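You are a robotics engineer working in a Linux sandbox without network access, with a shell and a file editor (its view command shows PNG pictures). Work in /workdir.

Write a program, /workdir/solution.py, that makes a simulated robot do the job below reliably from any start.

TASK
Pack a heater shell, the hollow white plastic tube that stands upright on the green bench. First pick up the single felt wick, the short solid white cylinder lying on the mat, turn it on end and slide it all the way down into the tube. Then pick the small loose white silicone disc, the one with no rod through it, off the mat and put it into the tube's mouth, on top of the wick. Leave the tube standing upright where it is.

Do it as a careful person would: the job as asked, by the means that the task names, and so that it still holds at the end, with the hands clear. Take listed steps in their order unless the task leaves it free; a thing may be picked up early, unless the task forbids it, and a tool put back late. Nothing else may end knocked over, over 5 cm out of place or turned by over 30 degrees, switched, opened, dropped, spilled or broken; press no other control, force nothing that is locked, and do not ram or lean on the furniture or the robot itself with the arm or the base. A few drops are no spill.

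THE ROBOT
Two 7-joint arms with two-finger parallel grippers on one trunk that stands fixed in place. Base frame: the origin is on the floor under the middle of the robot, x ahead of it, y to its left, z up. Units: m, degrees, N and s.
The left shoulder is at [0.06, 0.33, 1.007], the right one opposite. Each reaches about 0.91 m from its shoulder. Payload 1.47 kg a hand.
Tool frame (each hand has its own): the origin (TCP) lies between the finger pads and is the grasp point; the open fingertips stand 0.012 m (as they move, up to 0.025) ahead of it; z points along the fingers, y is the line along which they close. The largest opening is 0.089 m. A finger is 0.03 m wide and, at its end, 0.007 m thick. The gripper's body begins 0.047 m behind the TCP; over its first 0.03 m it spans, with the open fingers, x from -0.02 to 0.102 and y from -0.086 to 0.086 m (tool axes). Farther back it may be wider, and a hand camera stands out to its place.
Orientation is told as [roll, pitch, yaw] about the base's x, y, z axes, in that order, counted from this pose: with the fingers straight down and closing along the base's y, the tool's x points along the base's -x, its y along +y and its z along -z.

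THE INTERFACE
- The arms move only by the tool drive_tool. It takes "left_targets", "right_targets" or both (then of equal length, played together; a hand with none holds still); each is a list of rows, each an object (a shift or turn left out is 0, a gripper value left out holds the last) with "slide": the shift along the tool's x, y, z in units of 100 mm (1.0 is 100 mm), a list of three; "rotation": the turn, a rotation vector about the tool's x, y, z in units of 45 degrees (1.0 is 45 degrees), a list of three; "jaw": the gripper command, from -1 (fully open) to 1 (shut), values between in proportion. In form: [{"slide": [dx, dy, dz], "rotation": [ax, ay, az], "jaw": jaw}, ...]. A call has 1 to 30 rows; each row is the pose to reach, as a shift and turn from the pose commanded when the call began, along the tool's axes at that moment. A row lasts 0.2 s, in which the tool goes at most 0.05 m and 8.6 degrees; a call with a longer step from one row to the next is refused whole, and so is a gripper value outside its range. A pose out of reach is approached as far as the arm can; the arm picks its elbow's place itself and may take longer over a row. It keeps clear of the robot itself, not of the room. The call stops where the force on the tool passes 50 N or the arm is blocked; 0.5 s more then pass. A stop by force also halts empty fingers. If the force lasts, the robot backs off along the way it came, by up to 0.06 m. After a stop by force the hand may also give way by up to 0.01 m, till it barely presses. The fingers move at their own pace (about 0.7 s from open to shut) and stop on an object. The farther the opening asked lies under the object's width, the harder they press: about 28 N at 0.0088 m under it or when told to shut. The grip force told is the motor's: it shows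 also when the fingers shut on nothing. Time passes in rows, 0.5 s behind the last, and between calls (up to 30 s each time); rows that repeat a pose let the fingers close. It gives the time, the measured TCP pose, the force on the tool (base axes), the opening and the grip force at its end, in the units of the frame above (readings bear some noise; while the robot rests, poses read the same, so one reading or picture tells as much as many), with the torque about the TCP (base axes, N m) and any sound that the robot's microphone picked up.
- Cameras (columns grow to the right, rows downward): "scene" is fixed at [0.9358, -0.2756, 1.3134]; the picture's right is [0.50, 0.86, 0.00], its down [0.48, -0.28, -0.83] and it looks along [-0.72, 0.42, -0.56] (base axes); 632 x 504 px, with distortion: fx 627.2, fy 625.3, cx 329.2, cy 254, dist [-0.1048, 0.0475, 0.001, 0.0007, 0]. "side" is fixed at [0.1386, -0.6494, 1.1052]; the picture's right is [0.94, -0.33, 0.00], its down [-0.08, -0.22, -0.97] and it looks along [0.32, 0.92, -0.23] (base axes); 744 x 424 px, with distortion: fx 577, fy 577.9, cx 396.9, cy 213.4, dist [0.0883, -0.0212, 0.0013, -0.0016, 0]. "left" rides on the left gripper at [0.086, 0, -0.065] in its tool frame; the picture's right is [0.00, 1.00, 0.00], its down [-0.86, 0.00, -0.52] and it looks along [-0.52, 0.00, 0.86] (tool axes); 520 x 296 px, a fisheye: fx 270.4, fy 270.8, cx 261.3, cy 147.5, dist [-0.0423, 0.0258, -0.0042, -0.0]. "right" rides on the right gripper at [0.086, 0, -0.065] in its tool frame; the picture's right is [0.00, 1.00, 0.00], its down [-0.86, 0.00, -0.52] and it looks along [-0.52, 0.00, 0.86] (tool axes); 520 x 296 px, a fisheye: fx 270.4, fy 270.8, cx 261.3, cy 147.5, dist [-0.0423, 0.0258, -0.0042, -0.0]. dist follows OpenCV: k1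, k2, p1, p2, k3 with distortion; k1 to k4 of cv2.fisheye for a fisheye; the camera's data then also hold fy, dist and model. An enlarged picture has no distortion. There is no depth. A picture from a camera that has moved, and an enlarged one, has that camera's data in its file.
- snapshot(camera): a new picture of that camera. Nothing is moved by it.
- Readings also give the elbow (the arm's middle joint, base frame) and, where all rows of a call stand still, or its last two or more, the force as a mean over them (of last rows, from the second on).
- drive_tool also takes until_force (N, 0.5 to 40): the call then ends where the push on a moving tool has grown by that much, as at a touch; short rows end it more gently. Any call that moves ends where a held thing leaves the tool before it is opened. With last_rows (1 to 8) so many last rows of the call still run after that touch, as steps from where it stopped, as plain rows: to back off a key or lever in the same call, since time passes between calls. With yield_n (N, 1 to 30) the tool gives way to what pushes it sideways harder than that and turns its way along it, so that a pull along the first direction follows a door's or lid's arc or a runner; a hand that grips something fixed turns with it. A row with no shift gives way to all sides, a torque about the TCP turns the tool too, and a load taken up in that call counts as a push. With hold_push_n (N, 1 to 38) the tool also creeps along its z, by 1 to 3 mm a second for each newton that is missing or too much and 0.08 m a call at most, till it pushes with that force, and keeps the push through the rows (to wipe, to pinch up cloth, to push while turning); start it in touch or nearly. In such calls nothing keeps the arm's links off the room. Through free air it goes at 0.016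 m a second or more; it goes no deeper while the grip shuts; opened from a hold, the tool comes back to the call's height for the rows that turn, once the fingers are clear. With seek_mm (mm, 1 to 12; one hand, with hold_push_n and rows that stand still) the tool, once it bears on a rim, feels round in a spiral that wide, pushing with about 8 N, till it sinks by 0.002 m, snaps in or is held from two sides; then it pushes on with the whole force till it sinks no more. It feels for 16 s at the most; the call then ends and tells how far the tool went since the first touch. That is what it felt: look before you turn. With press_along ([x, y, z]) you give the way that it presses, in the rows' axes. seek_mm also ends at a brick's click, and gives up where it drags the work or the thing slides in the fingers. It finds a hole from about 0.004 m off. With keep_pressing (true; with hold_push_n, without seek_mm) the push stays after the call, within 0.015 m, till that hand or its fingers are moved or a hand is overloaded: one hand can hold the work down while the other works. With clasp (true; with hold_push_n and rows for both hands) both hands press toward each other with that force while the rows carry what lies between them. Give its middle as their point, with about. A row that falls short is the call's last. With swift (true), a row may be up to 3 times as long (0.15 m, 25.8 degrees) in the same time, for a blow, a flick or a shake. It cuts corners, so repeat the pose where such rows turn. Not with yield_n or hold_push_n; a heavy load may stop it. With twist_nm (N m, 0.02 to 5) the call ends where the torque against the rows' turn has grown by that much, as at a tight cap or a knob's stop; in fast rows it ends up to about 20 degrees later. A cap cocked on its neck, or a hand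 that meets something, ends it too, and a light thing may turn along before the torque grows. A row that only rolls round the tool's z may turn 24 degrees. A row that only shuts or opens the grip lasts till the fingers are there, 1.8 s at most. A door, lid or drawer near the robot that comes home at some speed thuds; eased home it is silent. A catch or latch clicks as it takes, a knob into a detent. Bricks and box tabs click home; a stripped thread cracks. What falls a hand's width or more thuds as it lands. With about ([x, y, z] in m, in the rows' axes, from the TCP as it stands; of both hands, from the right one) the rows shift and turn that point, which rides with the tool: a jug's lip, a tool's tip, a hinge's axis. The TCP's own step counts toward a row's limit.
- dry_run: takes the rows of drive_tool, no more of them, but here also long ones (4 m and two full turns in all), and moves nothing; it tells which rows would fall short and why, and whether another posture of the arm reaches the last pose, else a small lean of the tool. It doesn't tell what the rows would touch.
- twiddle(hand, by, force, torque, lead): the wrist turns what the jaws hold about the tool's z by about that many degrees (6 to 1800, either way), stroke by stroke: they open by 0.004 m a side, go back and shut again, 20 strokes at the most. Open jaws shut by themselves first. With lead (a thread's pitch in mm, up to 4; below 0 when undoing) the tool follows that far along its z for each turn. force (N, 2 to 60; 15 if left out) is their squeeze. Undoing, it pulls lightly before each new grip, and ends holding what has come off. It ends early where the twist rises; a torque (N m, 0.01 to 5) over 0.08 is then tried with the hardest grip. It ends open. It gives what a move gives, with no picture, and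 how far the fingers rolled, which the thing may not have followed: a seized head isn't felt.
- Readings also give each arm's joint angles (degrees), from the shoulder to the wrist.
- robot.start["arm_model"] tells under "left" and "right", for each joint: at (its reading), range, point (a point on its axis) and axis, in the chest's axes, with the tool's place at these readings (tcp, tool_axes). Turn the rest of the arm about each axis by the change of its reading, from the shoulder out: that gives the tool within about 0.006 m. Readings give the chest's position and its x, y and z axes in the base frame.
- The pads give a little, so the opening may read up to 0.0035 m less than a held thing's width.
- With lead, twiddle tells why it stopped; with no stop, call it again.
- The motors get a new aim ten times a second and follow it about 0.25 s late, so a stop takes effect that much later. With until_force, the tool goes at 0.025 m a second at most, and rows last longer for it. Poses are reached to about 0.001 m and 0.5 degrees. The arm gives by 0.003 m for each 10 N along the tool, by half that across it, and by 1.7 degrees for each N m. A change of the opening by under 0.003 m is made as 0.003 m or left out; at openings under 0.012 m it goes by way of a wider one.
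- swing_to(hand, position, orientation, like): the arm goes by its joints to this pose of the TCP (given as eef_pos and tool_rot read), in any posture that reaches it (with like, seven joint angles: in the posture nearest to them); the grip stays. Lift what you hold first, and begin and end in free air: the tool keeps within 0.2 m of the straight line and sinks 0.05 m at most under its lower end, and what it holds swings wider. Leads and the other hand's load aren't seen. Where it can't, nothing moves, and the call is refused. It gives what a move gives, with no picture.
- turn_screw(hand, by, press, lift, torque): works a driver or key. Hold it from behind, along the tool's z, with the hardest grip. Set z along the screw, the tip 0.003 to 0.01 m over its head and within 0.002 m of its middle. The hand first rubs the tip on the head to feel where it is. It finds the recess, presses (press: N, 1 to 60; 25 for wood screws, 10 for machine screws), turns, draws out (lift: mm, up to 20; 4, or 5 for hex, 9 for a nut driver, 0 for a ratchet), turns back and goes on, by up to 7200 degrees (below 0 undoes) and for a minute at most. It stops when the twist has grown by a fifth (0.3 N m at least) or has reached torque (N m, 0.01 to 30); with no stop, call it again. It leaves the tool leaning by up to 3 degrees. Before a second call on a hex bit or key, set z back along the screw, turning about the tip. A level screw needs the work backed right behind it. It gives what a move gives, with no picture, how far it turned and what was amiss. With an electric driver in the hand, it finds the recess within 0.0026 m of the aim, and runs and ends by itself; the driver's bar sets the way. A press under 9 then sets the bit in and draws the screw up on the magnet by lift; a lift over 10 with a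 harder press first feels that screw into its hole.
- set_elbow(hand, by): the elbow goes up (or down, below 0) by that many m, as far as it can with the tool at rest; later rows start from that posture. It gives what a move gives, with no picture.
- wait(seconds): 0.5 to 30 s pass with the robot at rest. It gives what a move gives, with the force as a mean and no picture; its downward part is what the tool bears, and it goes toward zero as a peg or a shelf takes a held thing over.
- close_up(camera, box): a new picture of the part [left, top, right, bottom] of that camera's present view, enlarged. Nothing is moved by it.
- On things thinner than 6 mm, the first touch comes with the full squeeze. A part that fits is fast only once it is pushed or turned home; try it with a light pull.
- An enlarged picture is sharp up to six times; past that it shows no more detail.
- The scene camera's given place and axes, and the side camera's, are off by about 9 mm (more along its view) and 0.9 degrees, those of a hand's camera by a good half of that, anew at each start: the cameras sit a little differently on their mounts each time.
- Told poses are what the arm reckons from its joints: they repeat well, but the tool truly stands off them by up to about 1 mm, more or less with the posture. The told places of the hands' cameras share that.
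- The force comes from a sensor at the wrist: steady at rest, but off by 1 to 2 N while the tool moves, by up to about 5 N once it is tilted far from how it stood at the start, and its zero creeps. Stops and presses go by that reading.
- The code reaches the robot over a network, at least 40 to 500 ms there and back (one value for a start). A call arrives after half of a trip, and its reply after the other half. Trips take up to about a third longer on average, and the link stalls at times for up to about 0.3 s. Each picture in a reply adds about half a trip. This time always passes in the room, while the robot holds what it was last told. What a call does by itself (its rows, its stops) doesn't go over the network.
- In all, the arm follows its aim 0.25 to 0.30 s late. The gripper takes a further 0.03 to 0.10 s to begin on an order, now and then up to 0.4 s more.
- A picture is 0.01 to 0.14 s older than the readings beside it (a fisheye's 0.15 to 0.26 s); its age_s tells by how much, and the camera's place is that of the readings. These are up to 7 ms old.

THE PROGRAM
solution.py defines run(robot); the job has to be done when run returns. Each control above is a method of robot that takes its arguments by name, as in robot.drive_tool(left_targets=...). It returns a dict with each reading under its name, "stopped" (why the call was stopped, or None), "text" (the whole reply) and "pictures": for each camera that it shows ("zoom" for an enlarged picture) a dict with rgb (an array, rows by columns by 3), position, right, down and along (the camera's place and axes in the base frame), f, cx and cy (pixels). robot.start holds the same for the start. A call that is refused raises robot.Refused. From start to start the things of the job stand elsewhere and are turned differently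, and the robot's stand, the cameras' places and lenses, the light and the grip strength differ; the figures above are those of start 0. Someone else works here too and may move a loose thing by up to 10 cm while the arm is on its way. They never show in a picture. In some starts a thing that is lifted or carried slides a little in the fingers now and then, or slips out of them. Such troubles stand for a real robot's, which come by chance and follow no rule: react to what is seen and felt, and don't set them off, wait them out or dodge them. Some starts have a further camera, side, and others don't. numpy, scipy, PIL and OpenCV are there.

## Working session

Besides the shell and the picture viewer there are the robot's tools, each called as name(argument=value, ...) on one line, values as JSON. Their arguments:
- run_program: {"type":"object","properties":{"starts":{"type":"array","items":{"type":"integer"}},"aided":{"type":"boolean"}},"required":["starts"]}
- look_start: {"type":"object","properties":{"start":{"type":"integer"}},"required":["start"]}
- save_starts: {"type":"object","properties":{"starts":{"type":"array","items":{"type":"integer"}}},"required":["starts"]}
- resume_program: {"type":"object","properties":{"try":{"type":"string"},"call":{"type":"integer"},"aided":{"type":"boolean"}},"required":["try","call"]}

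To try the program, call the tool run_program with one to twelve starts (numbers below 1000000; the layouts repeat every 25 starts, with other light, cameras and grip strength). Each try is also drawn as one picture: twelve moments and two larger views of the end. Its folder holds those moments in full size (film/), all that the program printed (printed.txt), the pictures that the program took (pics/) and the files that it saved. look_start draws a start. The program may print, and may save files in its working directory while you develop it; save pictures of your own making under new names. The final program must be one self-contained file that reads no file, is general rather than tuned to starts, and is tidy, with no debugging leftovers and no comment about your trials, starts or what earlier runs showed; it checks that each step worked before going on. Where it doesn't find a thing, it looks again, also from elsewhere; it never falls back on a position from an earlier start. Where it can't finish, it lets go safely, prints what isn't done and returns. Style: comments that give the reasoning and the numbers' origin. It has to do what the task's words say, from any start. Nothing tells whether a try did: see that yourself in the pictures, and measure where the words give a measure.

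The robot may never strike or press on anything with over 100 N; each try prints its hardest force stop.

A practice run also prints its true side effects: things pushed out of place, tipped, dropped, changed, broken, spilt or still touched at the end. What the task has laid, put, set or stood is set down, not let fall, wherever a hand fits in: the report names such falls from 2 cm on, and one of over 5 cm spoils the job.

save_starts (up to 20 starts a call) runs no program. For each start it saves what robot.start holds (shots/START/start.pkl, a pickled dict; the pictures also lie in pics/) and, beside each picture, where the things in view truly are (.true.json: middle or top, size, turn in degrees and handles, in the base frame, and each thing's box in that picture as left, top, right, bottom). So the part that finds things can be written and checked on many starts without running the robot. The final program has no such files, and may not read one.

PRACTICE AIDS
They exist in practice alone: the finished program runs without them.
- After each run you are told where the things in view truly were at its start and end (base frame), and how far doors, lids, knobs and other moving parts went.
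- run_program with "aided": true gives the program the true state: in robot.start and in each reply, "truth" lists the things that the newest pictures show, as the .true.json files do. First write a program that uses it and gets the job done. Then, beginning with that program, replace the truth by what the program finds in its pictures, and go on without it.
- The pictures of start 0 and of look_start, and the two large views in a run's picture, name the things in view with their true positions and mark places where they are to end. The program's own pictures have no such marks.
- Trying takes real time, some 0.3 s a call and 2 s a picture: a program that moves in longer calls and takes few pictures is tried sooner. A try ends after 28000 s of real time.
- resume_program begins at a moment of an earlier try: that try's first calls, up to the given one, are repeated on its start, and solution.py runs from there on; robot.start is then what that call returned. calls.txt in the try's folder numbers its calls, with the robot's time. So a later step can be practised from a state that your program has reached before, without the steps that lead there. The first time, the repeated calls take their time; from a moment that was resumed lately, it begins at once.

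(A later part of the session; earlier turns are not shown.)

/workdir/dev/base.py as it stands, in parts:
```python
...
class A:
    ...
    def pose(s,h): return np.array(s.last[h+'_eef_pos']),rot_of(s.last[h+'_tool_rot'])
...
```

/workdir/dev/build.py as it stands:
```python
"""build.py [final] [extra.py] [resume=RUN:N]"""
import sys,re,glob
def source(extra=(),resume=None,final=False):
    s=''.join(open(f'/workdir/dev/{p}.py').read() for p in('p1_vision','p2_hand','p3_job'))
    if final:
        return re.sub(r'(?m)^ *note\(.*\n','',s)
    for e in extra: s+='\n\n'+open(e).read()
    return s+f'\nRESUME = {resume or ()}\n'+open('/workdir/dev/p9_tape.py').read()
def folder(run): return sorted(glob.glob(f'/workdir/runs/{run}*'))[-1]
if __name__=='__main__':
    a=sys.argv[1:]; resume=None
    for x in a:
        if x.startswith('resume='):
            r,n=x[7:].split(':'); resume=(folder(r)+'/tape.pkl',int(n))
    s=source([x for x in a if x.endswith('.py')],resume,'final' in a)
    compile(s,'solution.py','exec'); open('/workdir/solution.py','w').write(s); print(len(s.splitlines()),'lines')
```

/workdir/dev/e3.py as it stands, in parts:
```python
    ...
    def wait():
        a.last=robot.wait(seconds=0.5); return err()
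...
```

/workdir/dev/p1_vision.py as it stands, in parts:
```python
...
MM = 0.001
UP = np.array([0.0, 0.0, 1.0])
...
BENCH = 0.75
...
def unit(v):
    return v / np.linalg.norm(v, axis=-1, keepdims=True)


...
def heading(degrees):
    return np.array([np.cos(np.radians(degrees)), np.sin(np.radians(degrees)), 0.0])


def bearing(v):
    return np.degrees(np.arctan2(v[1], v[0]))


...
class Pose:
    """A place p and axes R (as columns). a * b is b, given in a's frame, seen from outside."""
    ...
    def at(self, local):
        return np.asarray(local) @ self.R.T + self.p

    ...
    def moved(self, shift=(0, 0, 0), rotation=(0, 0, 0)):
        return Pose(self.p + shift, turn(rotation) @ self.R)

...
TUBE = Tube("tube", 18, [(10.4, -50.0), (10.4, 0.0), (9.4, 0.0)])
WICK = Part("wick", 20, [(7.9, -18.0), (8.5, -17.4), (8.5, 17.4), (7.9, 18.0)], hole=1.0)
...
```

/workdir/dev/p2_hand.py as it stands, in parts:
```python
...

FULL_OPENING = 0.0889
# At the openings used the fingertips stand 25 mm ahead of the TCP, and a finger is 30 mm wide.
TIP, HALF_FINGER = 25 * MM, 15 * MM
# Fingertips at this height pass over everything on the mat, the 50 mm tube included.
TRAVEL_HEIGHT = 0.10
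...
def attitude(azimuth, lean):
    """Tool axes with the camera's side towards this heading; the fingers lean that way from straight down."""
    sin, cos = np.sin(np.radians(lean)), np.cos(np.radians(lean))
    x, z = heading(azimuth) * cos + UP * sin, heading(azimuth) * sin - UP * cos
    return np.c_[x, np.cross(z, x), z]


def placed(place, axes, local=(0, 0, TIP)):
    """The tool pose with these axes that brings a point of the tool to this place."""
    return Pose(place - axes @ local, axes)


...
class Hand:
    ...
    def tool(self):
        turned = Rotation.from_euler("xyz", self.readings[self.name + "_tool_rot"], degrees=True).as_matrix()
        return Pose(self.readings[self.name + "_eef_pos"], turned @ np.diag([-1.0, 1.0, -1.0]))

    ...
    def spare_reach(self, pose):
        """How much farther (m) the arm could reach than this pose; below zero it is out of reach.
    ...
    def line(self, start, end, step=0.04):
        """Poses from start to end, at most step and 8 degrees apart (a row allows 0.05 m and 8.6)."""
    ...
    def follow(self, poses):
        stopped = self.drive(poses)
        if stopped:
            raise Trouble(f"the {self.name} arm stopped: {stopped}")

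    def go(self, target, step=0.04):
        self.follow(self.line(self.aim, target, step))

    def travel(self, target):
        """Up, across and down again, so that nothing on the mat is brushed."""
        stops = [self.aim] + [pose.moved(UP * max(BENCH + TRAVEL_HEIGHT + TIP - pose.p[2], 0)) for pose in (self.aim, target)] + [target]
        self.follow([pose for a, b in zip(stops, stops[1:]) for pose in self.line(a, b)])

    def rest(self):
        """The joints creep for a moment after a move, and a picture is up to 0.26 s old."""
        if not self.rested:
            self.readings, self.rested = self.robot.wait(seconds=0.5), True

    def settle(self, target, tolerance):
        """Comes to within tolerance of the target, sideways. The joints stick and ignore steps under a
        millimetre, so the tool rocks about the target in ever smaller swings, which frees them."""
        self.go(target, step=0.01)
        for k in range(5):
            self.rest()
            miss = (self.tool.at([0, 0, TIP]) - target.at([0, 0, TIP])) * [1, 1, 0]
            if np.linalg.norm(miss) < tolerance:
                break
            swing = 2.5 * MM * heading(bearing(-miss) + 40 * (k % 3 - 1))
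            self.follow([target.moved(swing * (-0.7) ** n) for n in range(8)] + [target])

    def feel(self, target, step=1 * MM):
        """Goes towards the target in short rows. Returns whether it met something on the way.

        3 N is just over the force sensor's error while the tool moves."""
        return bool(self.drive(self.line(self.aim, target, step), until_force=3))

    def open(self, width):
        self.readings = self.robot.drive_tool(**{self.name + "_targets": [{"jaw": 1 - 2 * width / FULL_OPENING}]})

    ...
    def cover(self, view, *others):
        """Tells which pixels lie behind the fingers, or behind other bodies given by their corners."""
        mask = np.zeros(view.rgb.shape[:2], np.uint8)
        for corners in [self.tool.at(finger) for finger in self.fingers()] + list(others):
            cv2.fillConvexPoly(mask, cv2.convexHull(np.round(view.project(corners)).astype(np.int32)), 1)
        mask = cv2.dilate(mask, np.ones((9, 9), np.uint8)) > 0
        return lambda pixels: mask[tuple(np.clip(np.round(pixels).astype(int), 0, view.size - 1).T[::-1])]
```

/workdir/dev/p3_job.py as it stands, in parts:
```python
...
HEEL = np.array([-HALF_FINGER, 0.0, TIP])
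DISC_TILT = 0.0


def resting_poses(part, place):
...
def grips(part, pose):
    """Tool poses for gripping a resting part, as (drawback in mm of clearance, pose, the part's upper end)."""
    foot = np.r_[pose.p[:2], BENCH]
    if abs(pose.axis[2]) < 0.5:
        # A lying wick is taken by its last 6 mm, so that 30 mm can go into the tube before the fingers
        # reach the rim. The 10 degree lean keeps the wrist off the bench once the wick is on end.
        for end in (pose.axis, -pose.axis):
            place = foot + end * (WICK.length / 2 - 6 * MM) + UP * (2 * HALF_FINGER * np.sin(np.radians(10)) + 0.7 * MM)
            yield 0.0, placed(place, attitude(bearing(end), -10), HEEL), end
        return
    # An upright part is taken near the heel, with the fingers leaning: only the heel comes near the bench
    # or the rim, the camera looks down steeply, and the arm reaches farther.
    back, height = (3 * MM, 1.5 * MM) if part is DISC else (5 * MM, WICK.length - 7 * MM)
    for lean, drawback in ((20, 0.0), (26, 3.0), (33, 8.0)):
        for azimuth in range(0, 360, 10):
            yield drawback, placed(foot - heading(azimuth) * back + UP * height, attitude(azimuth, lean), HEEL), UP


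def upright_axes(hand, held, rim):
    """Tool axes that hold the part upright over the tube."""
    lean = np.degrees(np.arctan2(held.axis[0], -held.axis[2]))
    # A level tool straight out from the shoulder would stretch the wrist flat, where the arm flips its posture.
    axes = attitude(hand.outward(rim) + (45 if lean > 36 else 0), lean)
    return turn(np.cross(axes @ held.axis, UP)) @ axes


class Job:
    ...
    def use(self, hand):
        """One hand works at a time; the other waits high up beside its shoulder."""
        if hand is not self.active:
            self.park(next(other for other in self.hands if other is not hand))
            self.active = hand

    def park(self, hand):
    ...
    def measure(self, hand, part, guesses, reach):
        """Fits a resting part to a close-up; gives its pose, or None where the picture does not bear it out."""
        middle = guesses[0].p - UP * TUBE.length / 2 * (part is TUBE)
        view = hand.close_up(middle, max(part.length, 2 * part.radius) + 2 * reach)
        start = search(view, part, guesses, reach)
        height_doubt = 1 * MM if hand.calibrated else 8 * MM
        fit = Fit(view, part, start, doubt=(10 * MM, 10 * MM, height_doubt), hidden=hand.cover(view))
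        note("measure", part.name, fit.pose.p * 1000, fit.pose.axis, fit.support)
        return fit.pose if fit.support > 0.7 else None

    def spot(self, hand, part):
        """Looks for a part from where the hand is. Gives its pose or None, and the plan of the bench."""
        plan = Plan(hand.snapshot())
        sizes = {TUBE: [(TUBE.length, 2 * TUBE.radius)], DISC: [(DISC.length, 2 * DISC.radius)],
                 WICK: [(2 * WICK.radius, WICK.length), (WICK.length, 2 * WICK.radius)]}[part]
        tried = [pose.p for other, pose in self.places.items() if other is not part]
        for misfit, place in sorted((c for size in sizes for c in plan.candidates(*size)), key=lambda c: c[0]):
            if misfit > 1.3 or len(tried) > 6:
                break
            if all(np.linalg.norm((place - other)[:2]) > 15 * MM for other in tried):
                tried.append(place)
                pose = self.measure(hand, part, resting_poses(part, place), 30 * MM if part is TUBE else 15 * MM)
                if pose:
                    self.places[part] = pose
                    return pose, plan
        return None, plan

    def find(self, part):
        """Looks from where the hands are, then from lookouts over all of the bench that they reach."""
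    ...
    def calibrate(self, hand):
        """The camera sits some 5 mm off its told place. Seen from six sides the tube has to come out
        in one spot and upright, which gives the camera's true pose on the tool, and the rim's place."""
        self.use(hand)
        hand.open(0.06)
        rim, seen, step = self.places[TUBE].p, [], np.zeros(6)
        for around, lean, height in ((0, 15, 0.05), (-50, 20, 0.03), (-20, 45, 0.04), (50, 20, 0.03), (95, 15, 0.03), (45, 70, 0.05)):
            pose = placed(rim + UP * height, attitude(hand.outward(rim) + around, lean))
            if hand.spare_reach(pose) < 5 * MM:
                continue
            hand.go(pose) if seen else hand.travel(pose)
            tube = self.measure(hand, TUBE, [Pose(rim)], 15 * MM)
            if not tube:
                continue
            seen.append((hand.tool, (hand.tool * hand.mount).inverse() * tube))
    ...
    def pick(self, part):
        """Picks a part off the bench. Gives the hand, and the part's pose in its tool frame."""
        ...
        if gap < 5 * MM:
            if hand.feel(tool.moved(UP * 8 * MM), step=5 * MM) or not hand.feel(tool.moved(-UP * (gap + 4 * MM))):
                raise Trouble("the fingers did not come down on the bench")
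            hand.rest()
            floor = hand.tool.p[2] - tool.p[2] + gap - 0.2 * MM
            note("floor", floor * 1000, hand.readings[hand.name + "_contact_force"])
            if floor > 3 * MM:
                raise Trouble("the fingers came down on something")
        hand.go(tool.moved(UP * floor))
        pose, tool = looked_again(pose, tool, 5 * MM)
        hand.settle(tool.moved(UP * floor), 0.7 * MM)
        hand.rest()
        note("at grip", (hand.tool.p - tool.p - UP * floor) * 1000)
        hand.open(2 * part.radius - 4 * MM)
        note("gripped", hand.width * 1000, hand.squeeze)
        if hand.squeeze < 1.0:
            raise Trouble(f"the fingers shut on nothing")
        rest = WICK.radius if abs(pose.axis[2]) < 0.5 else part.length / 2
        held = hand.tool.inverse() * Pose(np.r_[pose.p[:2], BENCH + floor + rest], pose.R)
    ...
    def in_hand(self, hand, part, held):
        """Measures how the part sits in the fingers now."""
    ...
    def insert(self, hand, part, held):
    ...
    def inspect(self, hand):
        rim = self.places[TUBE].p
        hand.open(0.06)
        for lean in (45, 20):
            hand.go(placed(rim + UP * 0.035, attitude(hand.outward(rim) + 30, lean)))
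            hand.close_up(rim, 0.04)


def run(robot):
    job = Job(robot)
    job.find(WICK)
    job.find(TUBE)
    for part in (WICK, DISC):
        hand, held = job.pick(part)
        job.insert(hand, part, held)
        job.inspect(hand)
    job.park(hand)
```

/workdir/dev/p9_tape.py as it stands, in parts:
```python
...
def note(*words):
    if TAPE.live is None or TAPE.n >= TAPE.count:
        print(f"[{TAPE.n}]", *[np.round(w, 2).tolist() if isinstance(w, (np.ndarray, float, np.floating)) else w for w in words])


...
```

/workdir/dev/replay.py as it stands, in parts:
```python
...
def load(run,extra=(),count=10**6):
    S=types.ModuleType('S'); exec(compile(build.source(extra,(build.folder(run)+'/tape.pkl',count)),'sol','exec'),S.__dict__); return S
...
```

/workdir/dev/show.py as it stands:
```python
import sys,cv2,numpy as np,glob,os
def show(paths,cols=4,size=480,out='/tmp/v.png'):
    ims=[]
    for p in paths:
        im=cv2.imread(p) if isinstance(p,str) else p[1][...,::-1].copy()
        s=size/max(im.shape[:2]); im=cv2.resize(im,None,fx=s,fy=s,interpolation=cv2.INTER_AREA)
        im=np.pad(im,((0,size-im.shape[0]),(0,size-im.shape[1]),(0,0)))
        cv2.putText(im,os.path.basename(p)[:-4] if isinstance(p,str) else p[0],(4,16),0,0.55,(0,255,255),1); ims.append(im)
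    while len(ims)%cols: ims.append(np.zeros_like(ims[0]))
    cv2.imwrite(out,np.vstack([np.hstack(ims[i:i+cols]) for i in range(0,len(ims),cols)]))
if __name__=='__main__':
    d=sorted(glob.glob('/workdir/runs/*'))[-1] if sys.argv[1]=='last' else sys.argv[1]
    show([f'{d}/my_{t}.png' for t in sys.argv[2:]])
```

View /tmp/v.png

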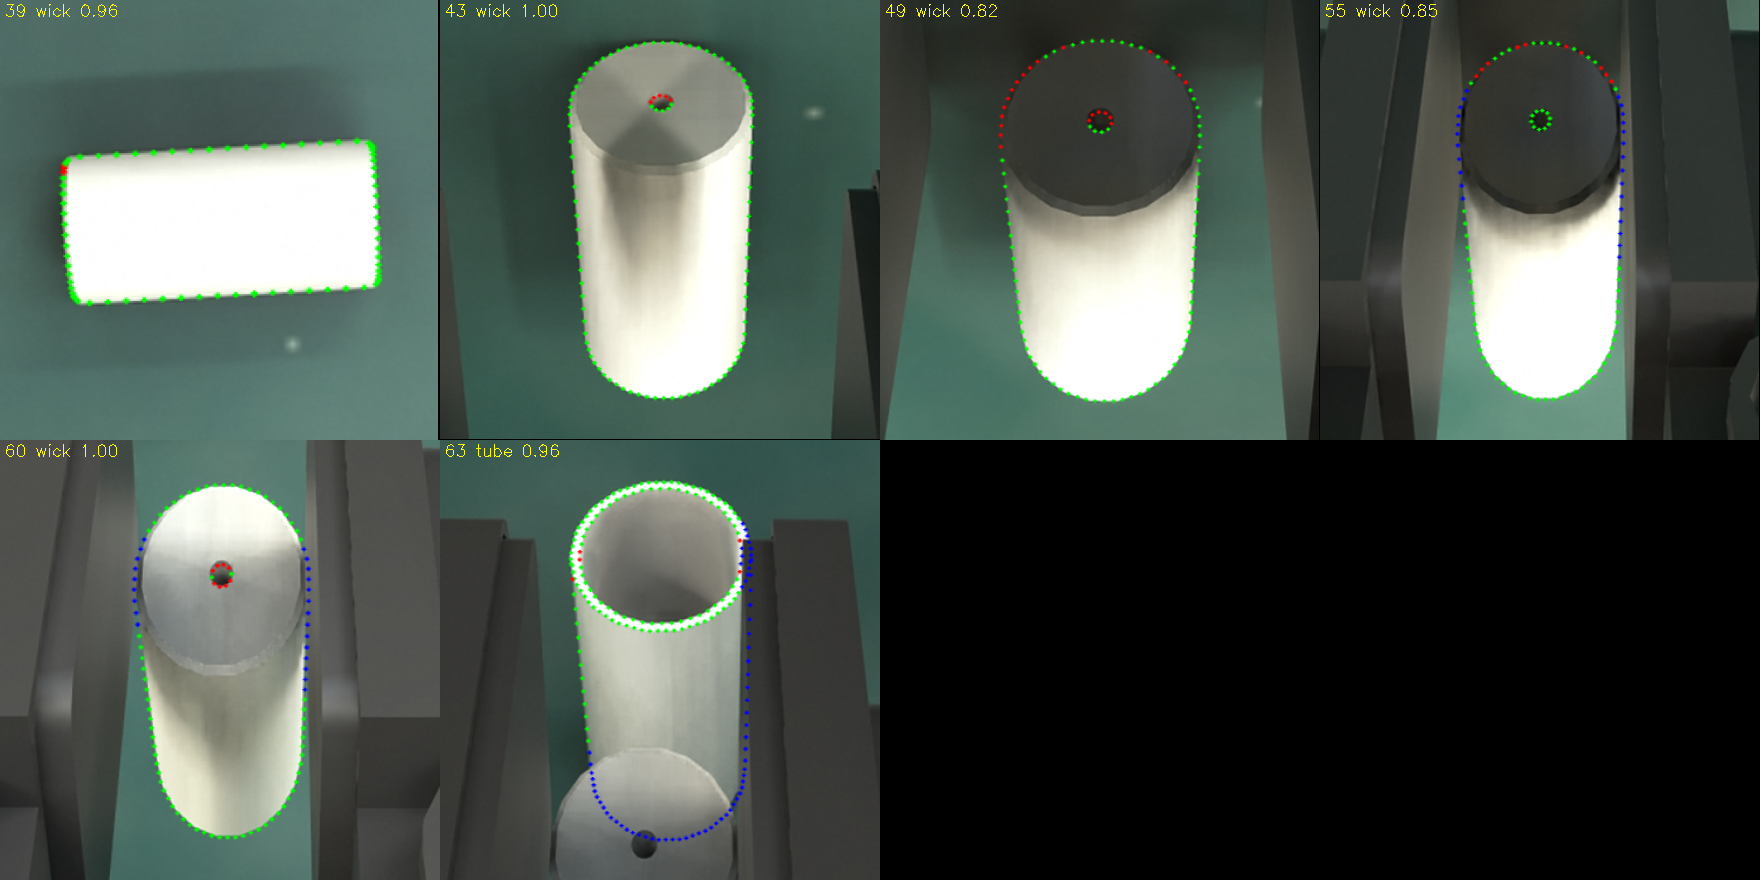

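View /workdir/runs/007_start0/film.png

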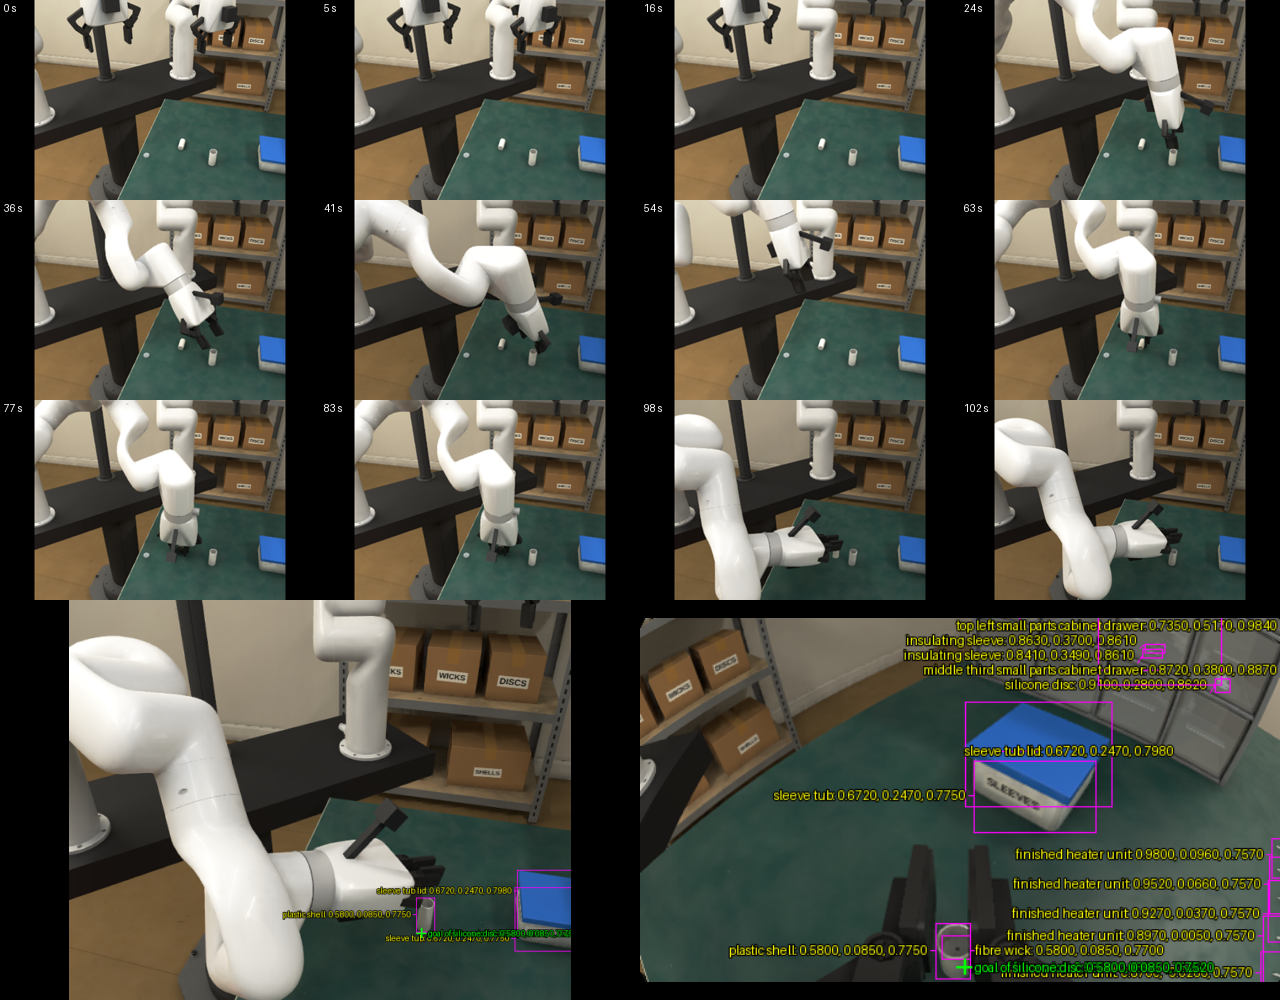

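```bash
cd /workdir; cat > dev/joints.py <<'E'
import pickle,sys; sys.path.insert(0,'/workdir/dev'); import build
t=pickle.load(open(build.folder(sys.argv[1])+'/tape.pkl','rb'))
lo,hi=(int(sys.argv[2]) if len(sys.argv)>2 else 0),(int(sys.argv[3]) if len(sys.argv)>3 else 10**6)
for n,(name,kw,r) in enumerate(t):
    if name not in('drive_tool','swing_to','set_elbow') or not lo<=n<=hi: continue
    h=kw.get('hand') or ('left' if 'left_targets' in kw else 'right')
    print(n,h[0],len(kw.get(h+'_targets',[])),r['time'],r[h+'_eef_pos'],r[h+'_tool_rot'],[round(j) for j in r[h+'_joint angles']],[round(x,2) for x in r[h+'_elbow']],r[h+'_width'],r[h+'_finger_force'],(r['stopped'] or '')[:60])
E
python3 dev/joints.py 007; grep "^move right" runs/006_start0/printed.txt | tail -22 | cut -c1-170
```

```text
15 l 20 16.1 [0.3569, 0.3795, 1.0939] [-0.2, 9.1, 144.6] [35, -50, -30, 131, -20, 86, -22] [-0.08, 0.46, 1.23] 0.0889 0.1 
16 l 3 17.7 [0.3504, 0.4001, 1.1] [0.2, 9.9, 159.8] [30, -51, -28, 132, -20, 85, -11] [-0.1, 0.45, 1.23] 0.0889 0.0 
17 r 1 19.3 [0.3766, -0.1069, 1.0956] [-0.1, -0.1, 0.1] [54, -18, -16, 114, -5, 84, -140] [0.05, -0.37, 1.3] 0.0601 0.0 
18 r 20 24.3 [0.5754, 0.0832, 0.8649] [-0.1, 15.1, -141.4] [58, 35, -23, 93, 20, 40, -12] [0.19, -0.16, 1.22] 0.0601 0.0 
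21 r 7 29.0 [0.5671, 0.0895, 0.8474] [0.0, 20.2, 168.9] [78, 45, -44, 91, 18, 43, 46] [0.14, -0.11, 1.19] 0.0601 0.0 
24 r 5 33.7 [0.5622, 0.0794, 0.8516] [0.2, 44.8, -161.2] [82, 38, -41, 120, 8, -8, 28] [0.13, -0.13, 1.22] 0.0601 0.0 
27 r 10 39.1 [0.5798, 0.076, 0.8542] [-0.1, 20.4, -91.2] [1, 44, 42, 91, -16, 43, -47] [0.29, -0.29, 1.19] 0.0601 0.0 
30 r 6 43.5 [0.5839, 0.0806, 0.8539] [-0.1, 14.9, -46.4] [8, 57, 46, 64, -23, 72, -88] [0.32, -0.26, 1.14] 0.0601 0.0 
33 r 10 49.0 [0.5769, 0.0624, 0.8589] [-0.3, 70.0, -96.7] [-35, 77, 74, 114, 7, 7, -94] [0.33, -0.45, 1.06] 0.0601 0.1 
36 r 11 54.5 [0.4333, 0.009, 0.984] [0.0, 19.1, -138.2] [-31, -19, 69, 127, 27, 44, -19] [0.02, -0.25, 1.29] 0.0601 0.0 
40 r 1 59.2 [0.4337, 0.0091, 0.9841] [0.0, 19.1, -138.2] [-31, -19, 69, 127, 27, 44, -19] [0.02, -0.25, 1.29] 0.0289 0.0 
41 r 15 63.1 [0.496, 0.0279, 0.8125] [0.0, -10.1, 135.1] [-97, -49, 120, 99, 56, 68, 48] [0.13, -0.1, 1.18] 0.0289 0.0 
44 r 6 67.6 [0.4963, 0.0274, 0.7856] [0.0, -10.1, 135.2] [-98, -51, 122, 100, 58, 66, 46] [0.14, -0.1, 1.17] 0.0289 0.0 
45 r 13 70.8 [0.4966, 0.0272, 0.7771] [0.0, -10.1, 135.2] [-99, -52, 123, 100, 59, 65, 46] [0.14, -0.09, 1.17] 0.0289 0.0 stopped in row 11 (right hand): the force on the tool change
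47 r 1 73.5 [0.4966, 0.0272, 0.7771] [0.0, -10.1, 135.2] [-99, -51, 123, 100, 59, 65, 46] [0.14, -0.09, 1.17] 0.0289 0.1 
50 r 1 76.9 [0.4962, 0.026, 0.7771] [0.0, -10.1, 135.1] [-99, -51, 123, 100, 59, 65, 46] [0.14, -0.09, 1.17] 0.0289 0.0 
52 r 9 81.2 [0.4957, 0.0271, 0.7773] [0.0, -10.1, 135.2] [-98, -51, 123, 100, 59, 65, 46] [0.14, -0.09, 1.17] 0.0289 0.1 
54 r 1 84.2 [0.4957, 0.027, 0.7775] [-0.1, -9.6, 135.2] [-98, -51, 123, 100, 59, 65, 46] [0.14, -0.09, 1.17] 0.0144 2.9 
56 r 3 86.8 [0.4956, 0.027, 0.7975] [-0.1, -9.6, 135.2] [-97, -50, 121, 100, 57, 66, 47] [0.13, -0.1, 1.18] 0.0144 2.5 
57 r 20 92.2 [0.5586, -0.027, 0.8772] [1.2, 71.4, -108.3] [-158, -47, 163, 112, -67, -73, 26] [0.29, -0.25, 1.17] 0.0144 2.9 
58 r 3 93.9 [0.5665, -0.0339, 0.8645] [-0.7, 80.3, -96.9] [-160, -64, 159, 88, -71, -90, 33] [0.33, -0.25, 1.09] 0.0144 2.9 
61 r 2 97.6 [0.5715, 0.0104, 0.8631] [-0.5, 74.8, -97.2] [-155, -62, 157, 86, -71, -82, 38] [0.32, -0.23, 1.1] 0.0144 3.3 
64 r 2 101.7 [0.5766, 0.0701, 0.8638] [-0.3, 74.7, -96.6] [-149, -66, 155, 78, -66, -79, 44] [0.32, -0.2, 1.08] 0.0129 0.0 stopped in row 2 (right hand): the held thing left the tool;
move right [ 0.58  -0.08   0.805] -> [0.5806, -0.08, 0.8055] [-0.2, -0.1, -149.9] [45.3, 33.9, -22.8, 100.8, 17.0, 48.8, -15.4] [0.1, 0.3, 0.4] 0.0175 None [] 66.0
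move right [ 0.58 -0.08  0.78] -> [0.5804, -0.0801, 0.7809] [0.2, 0.0, -149.9] [44.8, 36.4, -21.8, 101.4, 17.7, 45.7, -15.7] [-0.6, 0.1, 0.1] 0.0175 None [] 67.2
move right [ 0.58  -0.08   0.771] -> [0.58, -0.0801, 0.7754] [0.2, -0.1, -149.9] [44.7, 36.9, -21.6, 101.5, 17.9, 45.1, -15.8] [0.1, 0.1, 0.3] 0.0175 stopped in row 12 (r
move right [ 0.58  -0.08   0.805] -> [0.5793, -0.0799, 0.8041] [-0.1, 0.1, -149.9] [45.1, 33.6, -22.3, 101.5, 16.5, 48.0, -15.1] [0.1, 0.3, 0.0] 0.0175 None [] 73.3
move right [ 0.58  -0.08   0.895] -> [0.5801, -0.0804, 0.8956] [-0.1, 0.2, -150.0] [45.8, 25.8, -24.0, 97.0, 11.9, 59.5, -12.1] [0.3, 0.3, 0.3] 0.0398 None [] 75.0
move right [0.5747 0.0813 0.8541] -> [0.5763, 0.0805, 0.8538] [0.0, 14.7, -145.4] [54.7, 35.1, -19.1, 94.0, 15.2, 38.5, -5.1] [-0.4, 0.0, 0.4] 0.0398 None [] 77.8
move right [0.5738 0.0867 0.8541] -> [0.5735, 0.0874, 0.8544] [-0.2, 15.2, 164.9] [69.6, 43.8, -36.3, 85.1, 15.0, 49.6, 49.5] [0.0, 0.7, -0.6] 0.0398 None [] 82.4
move right [0.5794 0.0786 0.8541] -> [0.5787, 0.0791, 0.8539] [-0.5, 15.1, -94.9] [36.7, 37.0, -2.1, 86.8, 17.7, 48.1, -61.0] [0.1, -0.3, 0.0] 0.0398 None [] 88.0
move right [0.5785 0.0674 0.8577] -> [0.5775, 0.069, 0.858] [0.2, 44.9, -94.5] [11.9, 32.9, 21.6, 103.6, 55.6, 30.9, -103.1] [-0.6, -0.2, 0.6] 0.0398 None [] 92.1
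move right [0.5655 0.0749 0.8577] -> [0.5669, 0.0728, 0.8573] [-0.3, 45.3, -145.5] [53.2, 32.6, -8.3, 98.6, 134.1, -6.7, -122.9] [0.2, -0.9, 0.5] 0.0398 None [] 96.8
move right [0.5747 0.0813 0.8941] -> [0.5734, 0.0823, 0.8942] [0.1, 14.7, -145.0] [80.2, 44.0, -54.8, 90.1, 43.9, 52.4, -20.8] [0.1, -0.5, 0.0] 0.0398 None [] 102.5
move right [0.5698 0.0778 0.8417] -> [0.5702, 0.0784, 0.8415] [0.1, 30.1, -145.1] [81.1, 40.6, -44.4, 106.5, 61.4, 21.2, -37.5] [-0.1, -0.2, 0.3] 0.0398 None [] 106.5
move right [0.5747 0.0813 0.9041] -> [0.5741, 0.0807, 0.9038] [0.2, 15.2, -144.8] [80.5, 42.9, -55.3, 90.4, 43.2, 52.4, -20.9] [0.0, -0.3, 0.3] 0.0398 None [] 110.2
move right [0.4709 0.0531 0.8826] -> [0.4708, 0.0532, 0.8837] [0.2, -9.8, -45.1] [84.9, 29.5, -45.1, 102.1, 12.8, 56.4, -98.3] [-0.4, -0.5, -0.1] 0.0335 None [] 113.7
move right [0.4525 0.0715 0.8061] -> [0.4526, 0.0716, 0.8058] [-0.3, -10.0, -44.8] [84.3, 37.1, -40.7, 104.5, 17.9, 48.2, -97.8] [0.1, 0.1, 0.0] 0.0335 None [] 115.5
move right [0.4525 0.0715 0.7881] -> [0.4525, 0.0714, 0.7883] [-0.3, -9.9, -44.9] [83.2, 38.8, -39.2, 104.8, 18.8, 46.2, -98.0] [0.2, -0.1, 0.1] 0.0335 None [] 118.7
move right [0.4525 0.0715 0.7786] -> [0.4533, 0.0712, 0.7779] [0.3, -10.3, -45.4] [83.1, 39.8, -38.7, 105.4, 19.2, 44.3, -97.5] [0.1, -0.2, -0.2] 0.0335 None [] 123.1
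move right [0.4525 0.0715 0.8961] -> [0.4515, 0.0711, 0.8966] [0.1, -9.9, -44.8] [87.9, 28.6, -45.7, 101.0, 12.0, 58.7, -95.5] [0.5, -0.2, -0.6] 0.0148 None [] 130.7
move right [0.5793 0.081  0.9215] -> [0.5798, 0.0813, 0.9212] [-0.3, 35.3, -100.2] [61.3, 30.8, -35.6, 97.1, 62.9, 48.8, -87.1] [-0.3, -0.1, 0.5] 0.0148 None [] 135.7
move right [0.5769 0.0671 0.8823] -> [0.5776, 0.0666, 0.8826] [2.9, 79.9, -97.4] [40.5, 35.6, -21.4, 111.4, 117.7, 72.2, -143.4] [-0.6, 0.1, 1.7] 0.0148 None [] 138.1
move right [0.5769 0.0671 0.8573] -> [0.5765, 0.0673, 0.8578] [-1.4, 79.7, -101.0] [39.5, 39.1, -20.6, 110.1, 118.2, 73.7, -144.5] [-0.7, -0.6, 1.1] 0.0148 None [] 139.9
move right [0.5719 0.0371 0.8573] -> [0.5717, 0.0371, 0.8575] [-0.6, 80.1, -100.8] [37.4, 37.2, -21.5, 114.1, 116.7, 76.4, -146.4] [-0.6, -0.8, 1.3] 0.0148 None [] 144.9
```

```bash
cd /workdir; python3 dev/replay.py 007 0 14 >/dev/null 2>&1
```

```text
(no output)
```

View /tmp/v.png

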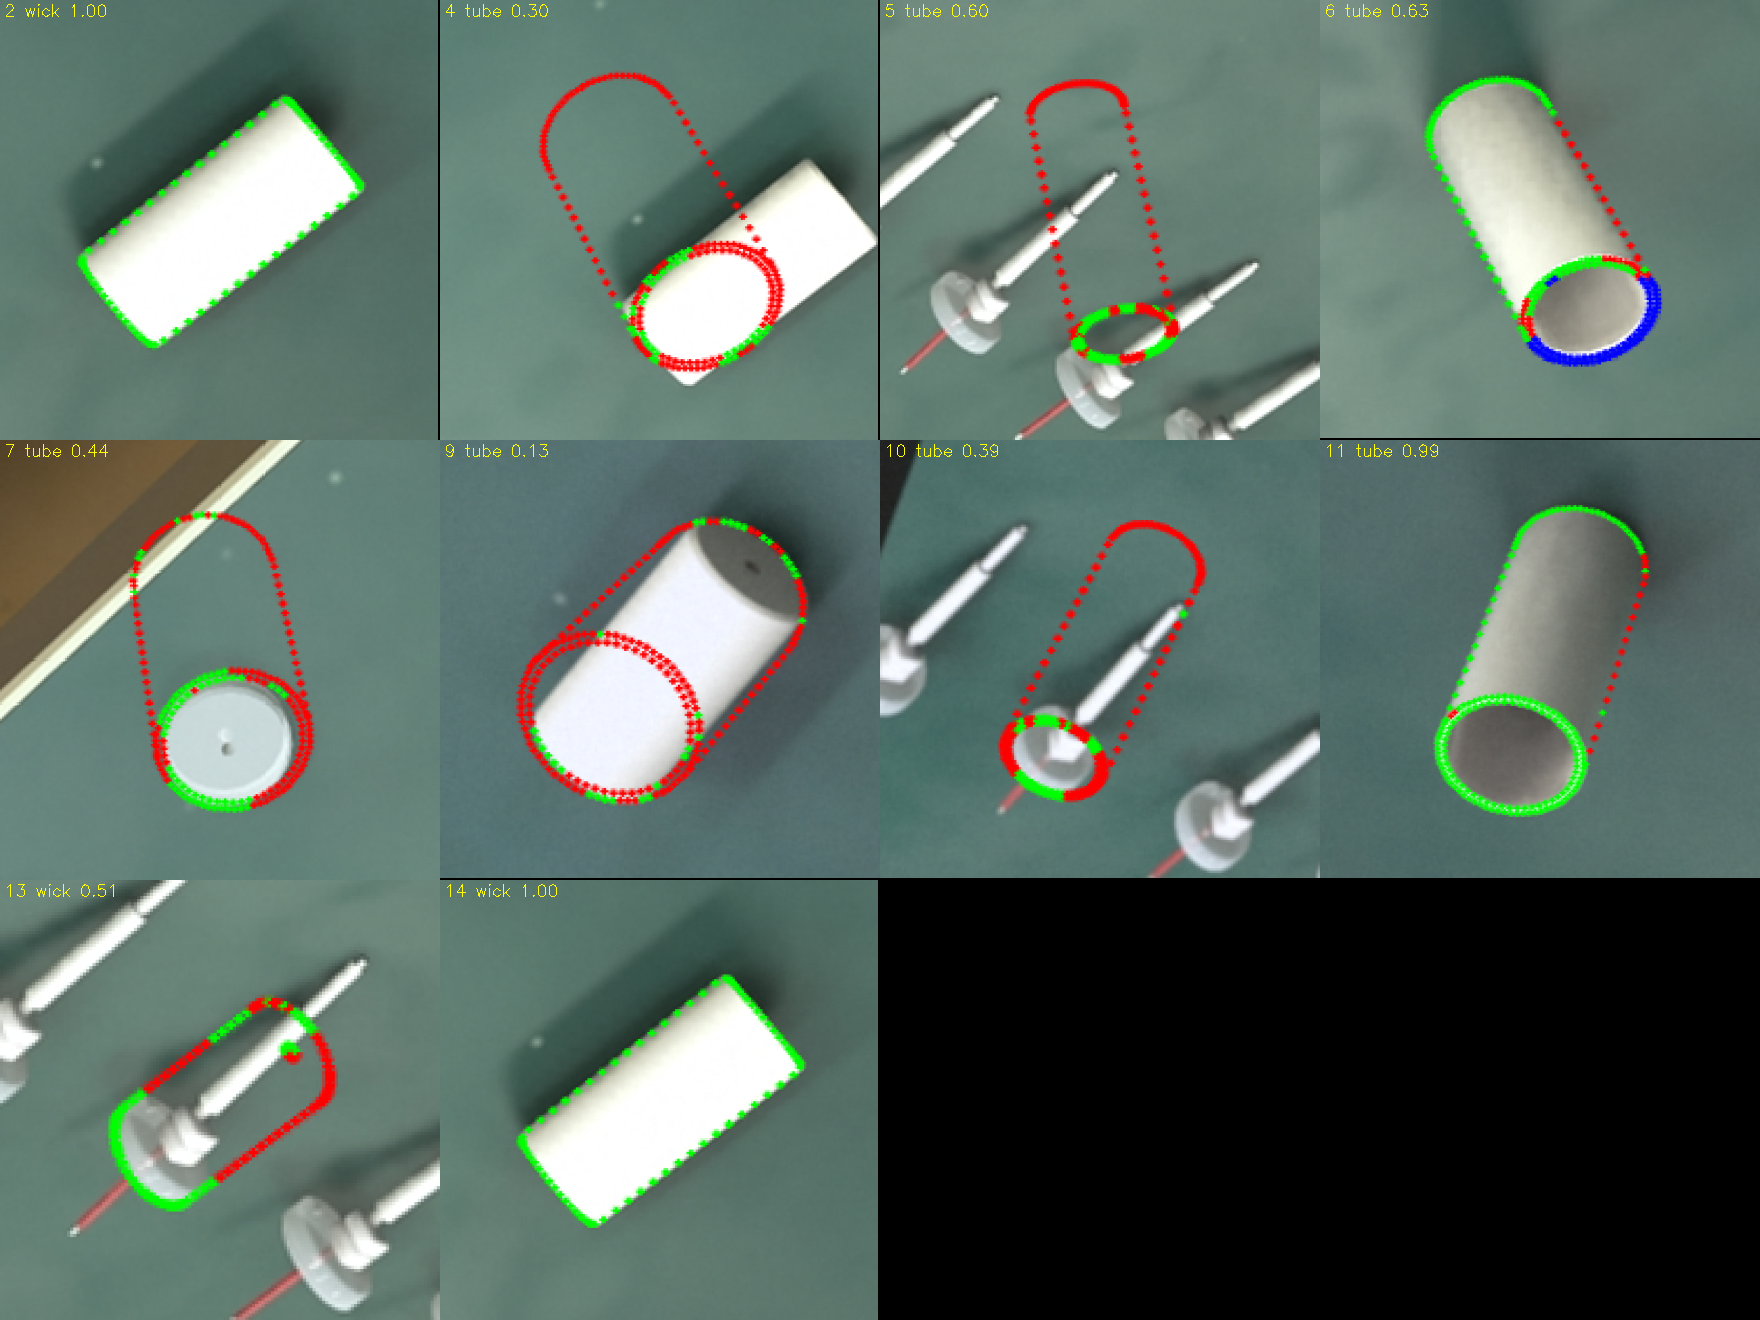

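```bash
cd /workdir; python3 - <<'E'
h=open('dev/p2_hand.py').read()
old=h[h.index('    def travel(self, target):'):h.index('    def rest(self):')]
new='''    def travel(self, target):
        """Up, across and down again, so that nothing on the mat is brushed.

        Leaning far along the forearm's line stretches the wrist flat, where the arm may flip its posture;
        so the tool swivels with little lean."""
        start, end = (pose.moved(UP * max(BENCH + TRAVEL_HEIGHT - pose.at([0, 0, TIP])[2], 0)) for pose in (self.aim, target))
        stops = [self.aim, start, end, target]
        if abs(self.angles(start.R)[0] - self.angles(end.R)[0]) > 25:
            stops[2:2] = [placed(pose.at([0, 0, TIP]), attitude(*np.minimum(self.angles(pose.R), [np.inf, 20]))) for pose in (start, end)]
        self.follow([pose for a, b in zip(stops, stops[1:]) for pose in self.line(a, b)])

    def straighten(self):
        """Takes up a plain posture, elbow on top and wrist untwisted, high over the near side of the bench."""
        outward = -25.0 * self.side
        home = Pose(self.shoulder + heading(outward) * 0.48, attitude(outward, 0))
        self.travel(home)
        angles = Rotation.from_matrix(home.R @ TOOL_DOWN).as_euler("xyz", degrees=True)
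        self.readings = self.robot.swing_to(hand=self.name, position=home.p.tolist(), orientation=angles.tolist(),
                                            like=[outward, 5, 0, 110, 0, 70, 0])
        self.aim, self.rested = self.tool, False

'''
h=h.replace(old,new)
old=h[h.index('    def settle(self'):h.index('    def feel(self')]
new='''    def settle(self, target, tolerance, height_tolerance=np.inf):
        """Comes to within tolerance of the target. The joints stick and ignore steps under a millimetre,
        so after a miss the tool comes down on it anew, rocking in ever smaller swings, which frees them."""
        self.go(target, step=0.01)
        for k in range(6):
            self.rest()
            miss = self.tool.at([0, 0, TIP]) - target.at([0, 0, TIP])
            note("settle", miss * 1000)
            if k == 5 or (np.linalg.norm(miss[:2]) < tolerance and abs(miss[2]) < height_tolerance):
                break
            swing = 2.5 * MM * heading(bearing(-miss) + 40 * (k % 3 - 1))
            self.follow([target.moved(swing * (-0.7) ** n + UP * 3 * MM * 0.5 ** n) for n in range(8)] + [target])

'''
h=h.replace(old,new)
h=h.replace('turned @ np.diag([-1.0, 1.0, -1.0])','turned @ TOOL_DOWN').replace('FULL_OPENING = 0.0889\n','FULL_OPENING = 0.0889\n# The tool axes from which roll, pitch and yaw are counted.\nTOOL_DOWN = np.diag([-1.0, 1.0, -1.0])\n')
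open('dev/p2_hand.py','w').write(h)
j=open('dev/p3_job.py').read()
j=j.replace(', hidden=hand.cover(view))\n        note("measure"',')\n        note("measure"')
j=j.replace('''            self.active = hand
''','''            hand.straighten()
            self.active = hand
''')
j=j.replace('(WICK.length / 2 - 6 * MM)','(WICK.length / 2 - OVERLAP)').replace('DISC_TILT = 0.0\n','DISC_TILT = 0.0\nOVERLAP = 10 * MM\n')
j=j.replace('''            if all(np.linalg.norm((place - other)[:2]) > 15 * MM for other in tried):''','''            camera = plan.view.pose.p
            if all(np.linalg.norm(np.cross(unit(place - camera), other - camera)) > 12 * MM for other in tried) and self.near(place):''')
j=j.replace('''    def spot(self, hand, part):''','''    def near(self, place):
        return any(hand.spare_reach(placed(place, attitude(hand.outward(place), 33))) > -0.02 for hand in self.hands)

    def spot(self, hand, part):''')
j=j.replace("((0, 15, 0.05), (-50, 20, 0.03), (-20, 45, 0.04), (50, 20, 0.03), (95, 15, 0.03), (45, 70, 0.05))","((0, 10, 0.05), (-55, 15, 0.03), (100, 10, 0.03), (50, 15, 0.03), (50, 45, 0.04), (50, 75, 0.05))")
j=j.replace("hand.go(tool.moved(UP * floor))\n","hand.go(tool.moved(UP * (floor + 3 * MM)))\n").replace("hand.settle(tool.moved(UP * floor), 0.7 * MM)","hand.settle(tool.moved(UP * floor), 0.7 * MM, 0.5 * MM)")
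j=j.replace('+ 0.7 * MM)\n            yield','+ 1 * MM)\n            yield')
j=j.replace("    job.find(WICK)\n    job.find(TUBE)\n","    job.find(TUBE)\n")
open('dev/p3_job.py','w').write(j)
E
cat > dev/x1.py <<'E'
def run(robot):
    job = Job(robot)
    job.find(TUBE)
    hand, held = job.pick(WICK)
    rim = job.places[TUBE].p
    axes = upright_axes(hand, held, rim); ahead = heading(hand.angles(axes)[0])
    place = rim - ahead * 0.06 + UP * 0.03
    hand.travel(placed(place, axes, held.p))
    for k in range(5):
        job.in_hand(hand, WICK, held)
        hand.readings = robot.wait(seconds=8)
    for k in range(6):
        hand.go(placed(place + ahead * 0.05 * (k % 2), axes, held.p))
        job.in_hand(hand, WICK, held)
    job.insert(hand, WICK, job.in_hand(hand, WICK, held))
    job.inspect(hand)
E
python3 dev/build.py dev/x1.py
```

```text
917 lines
```

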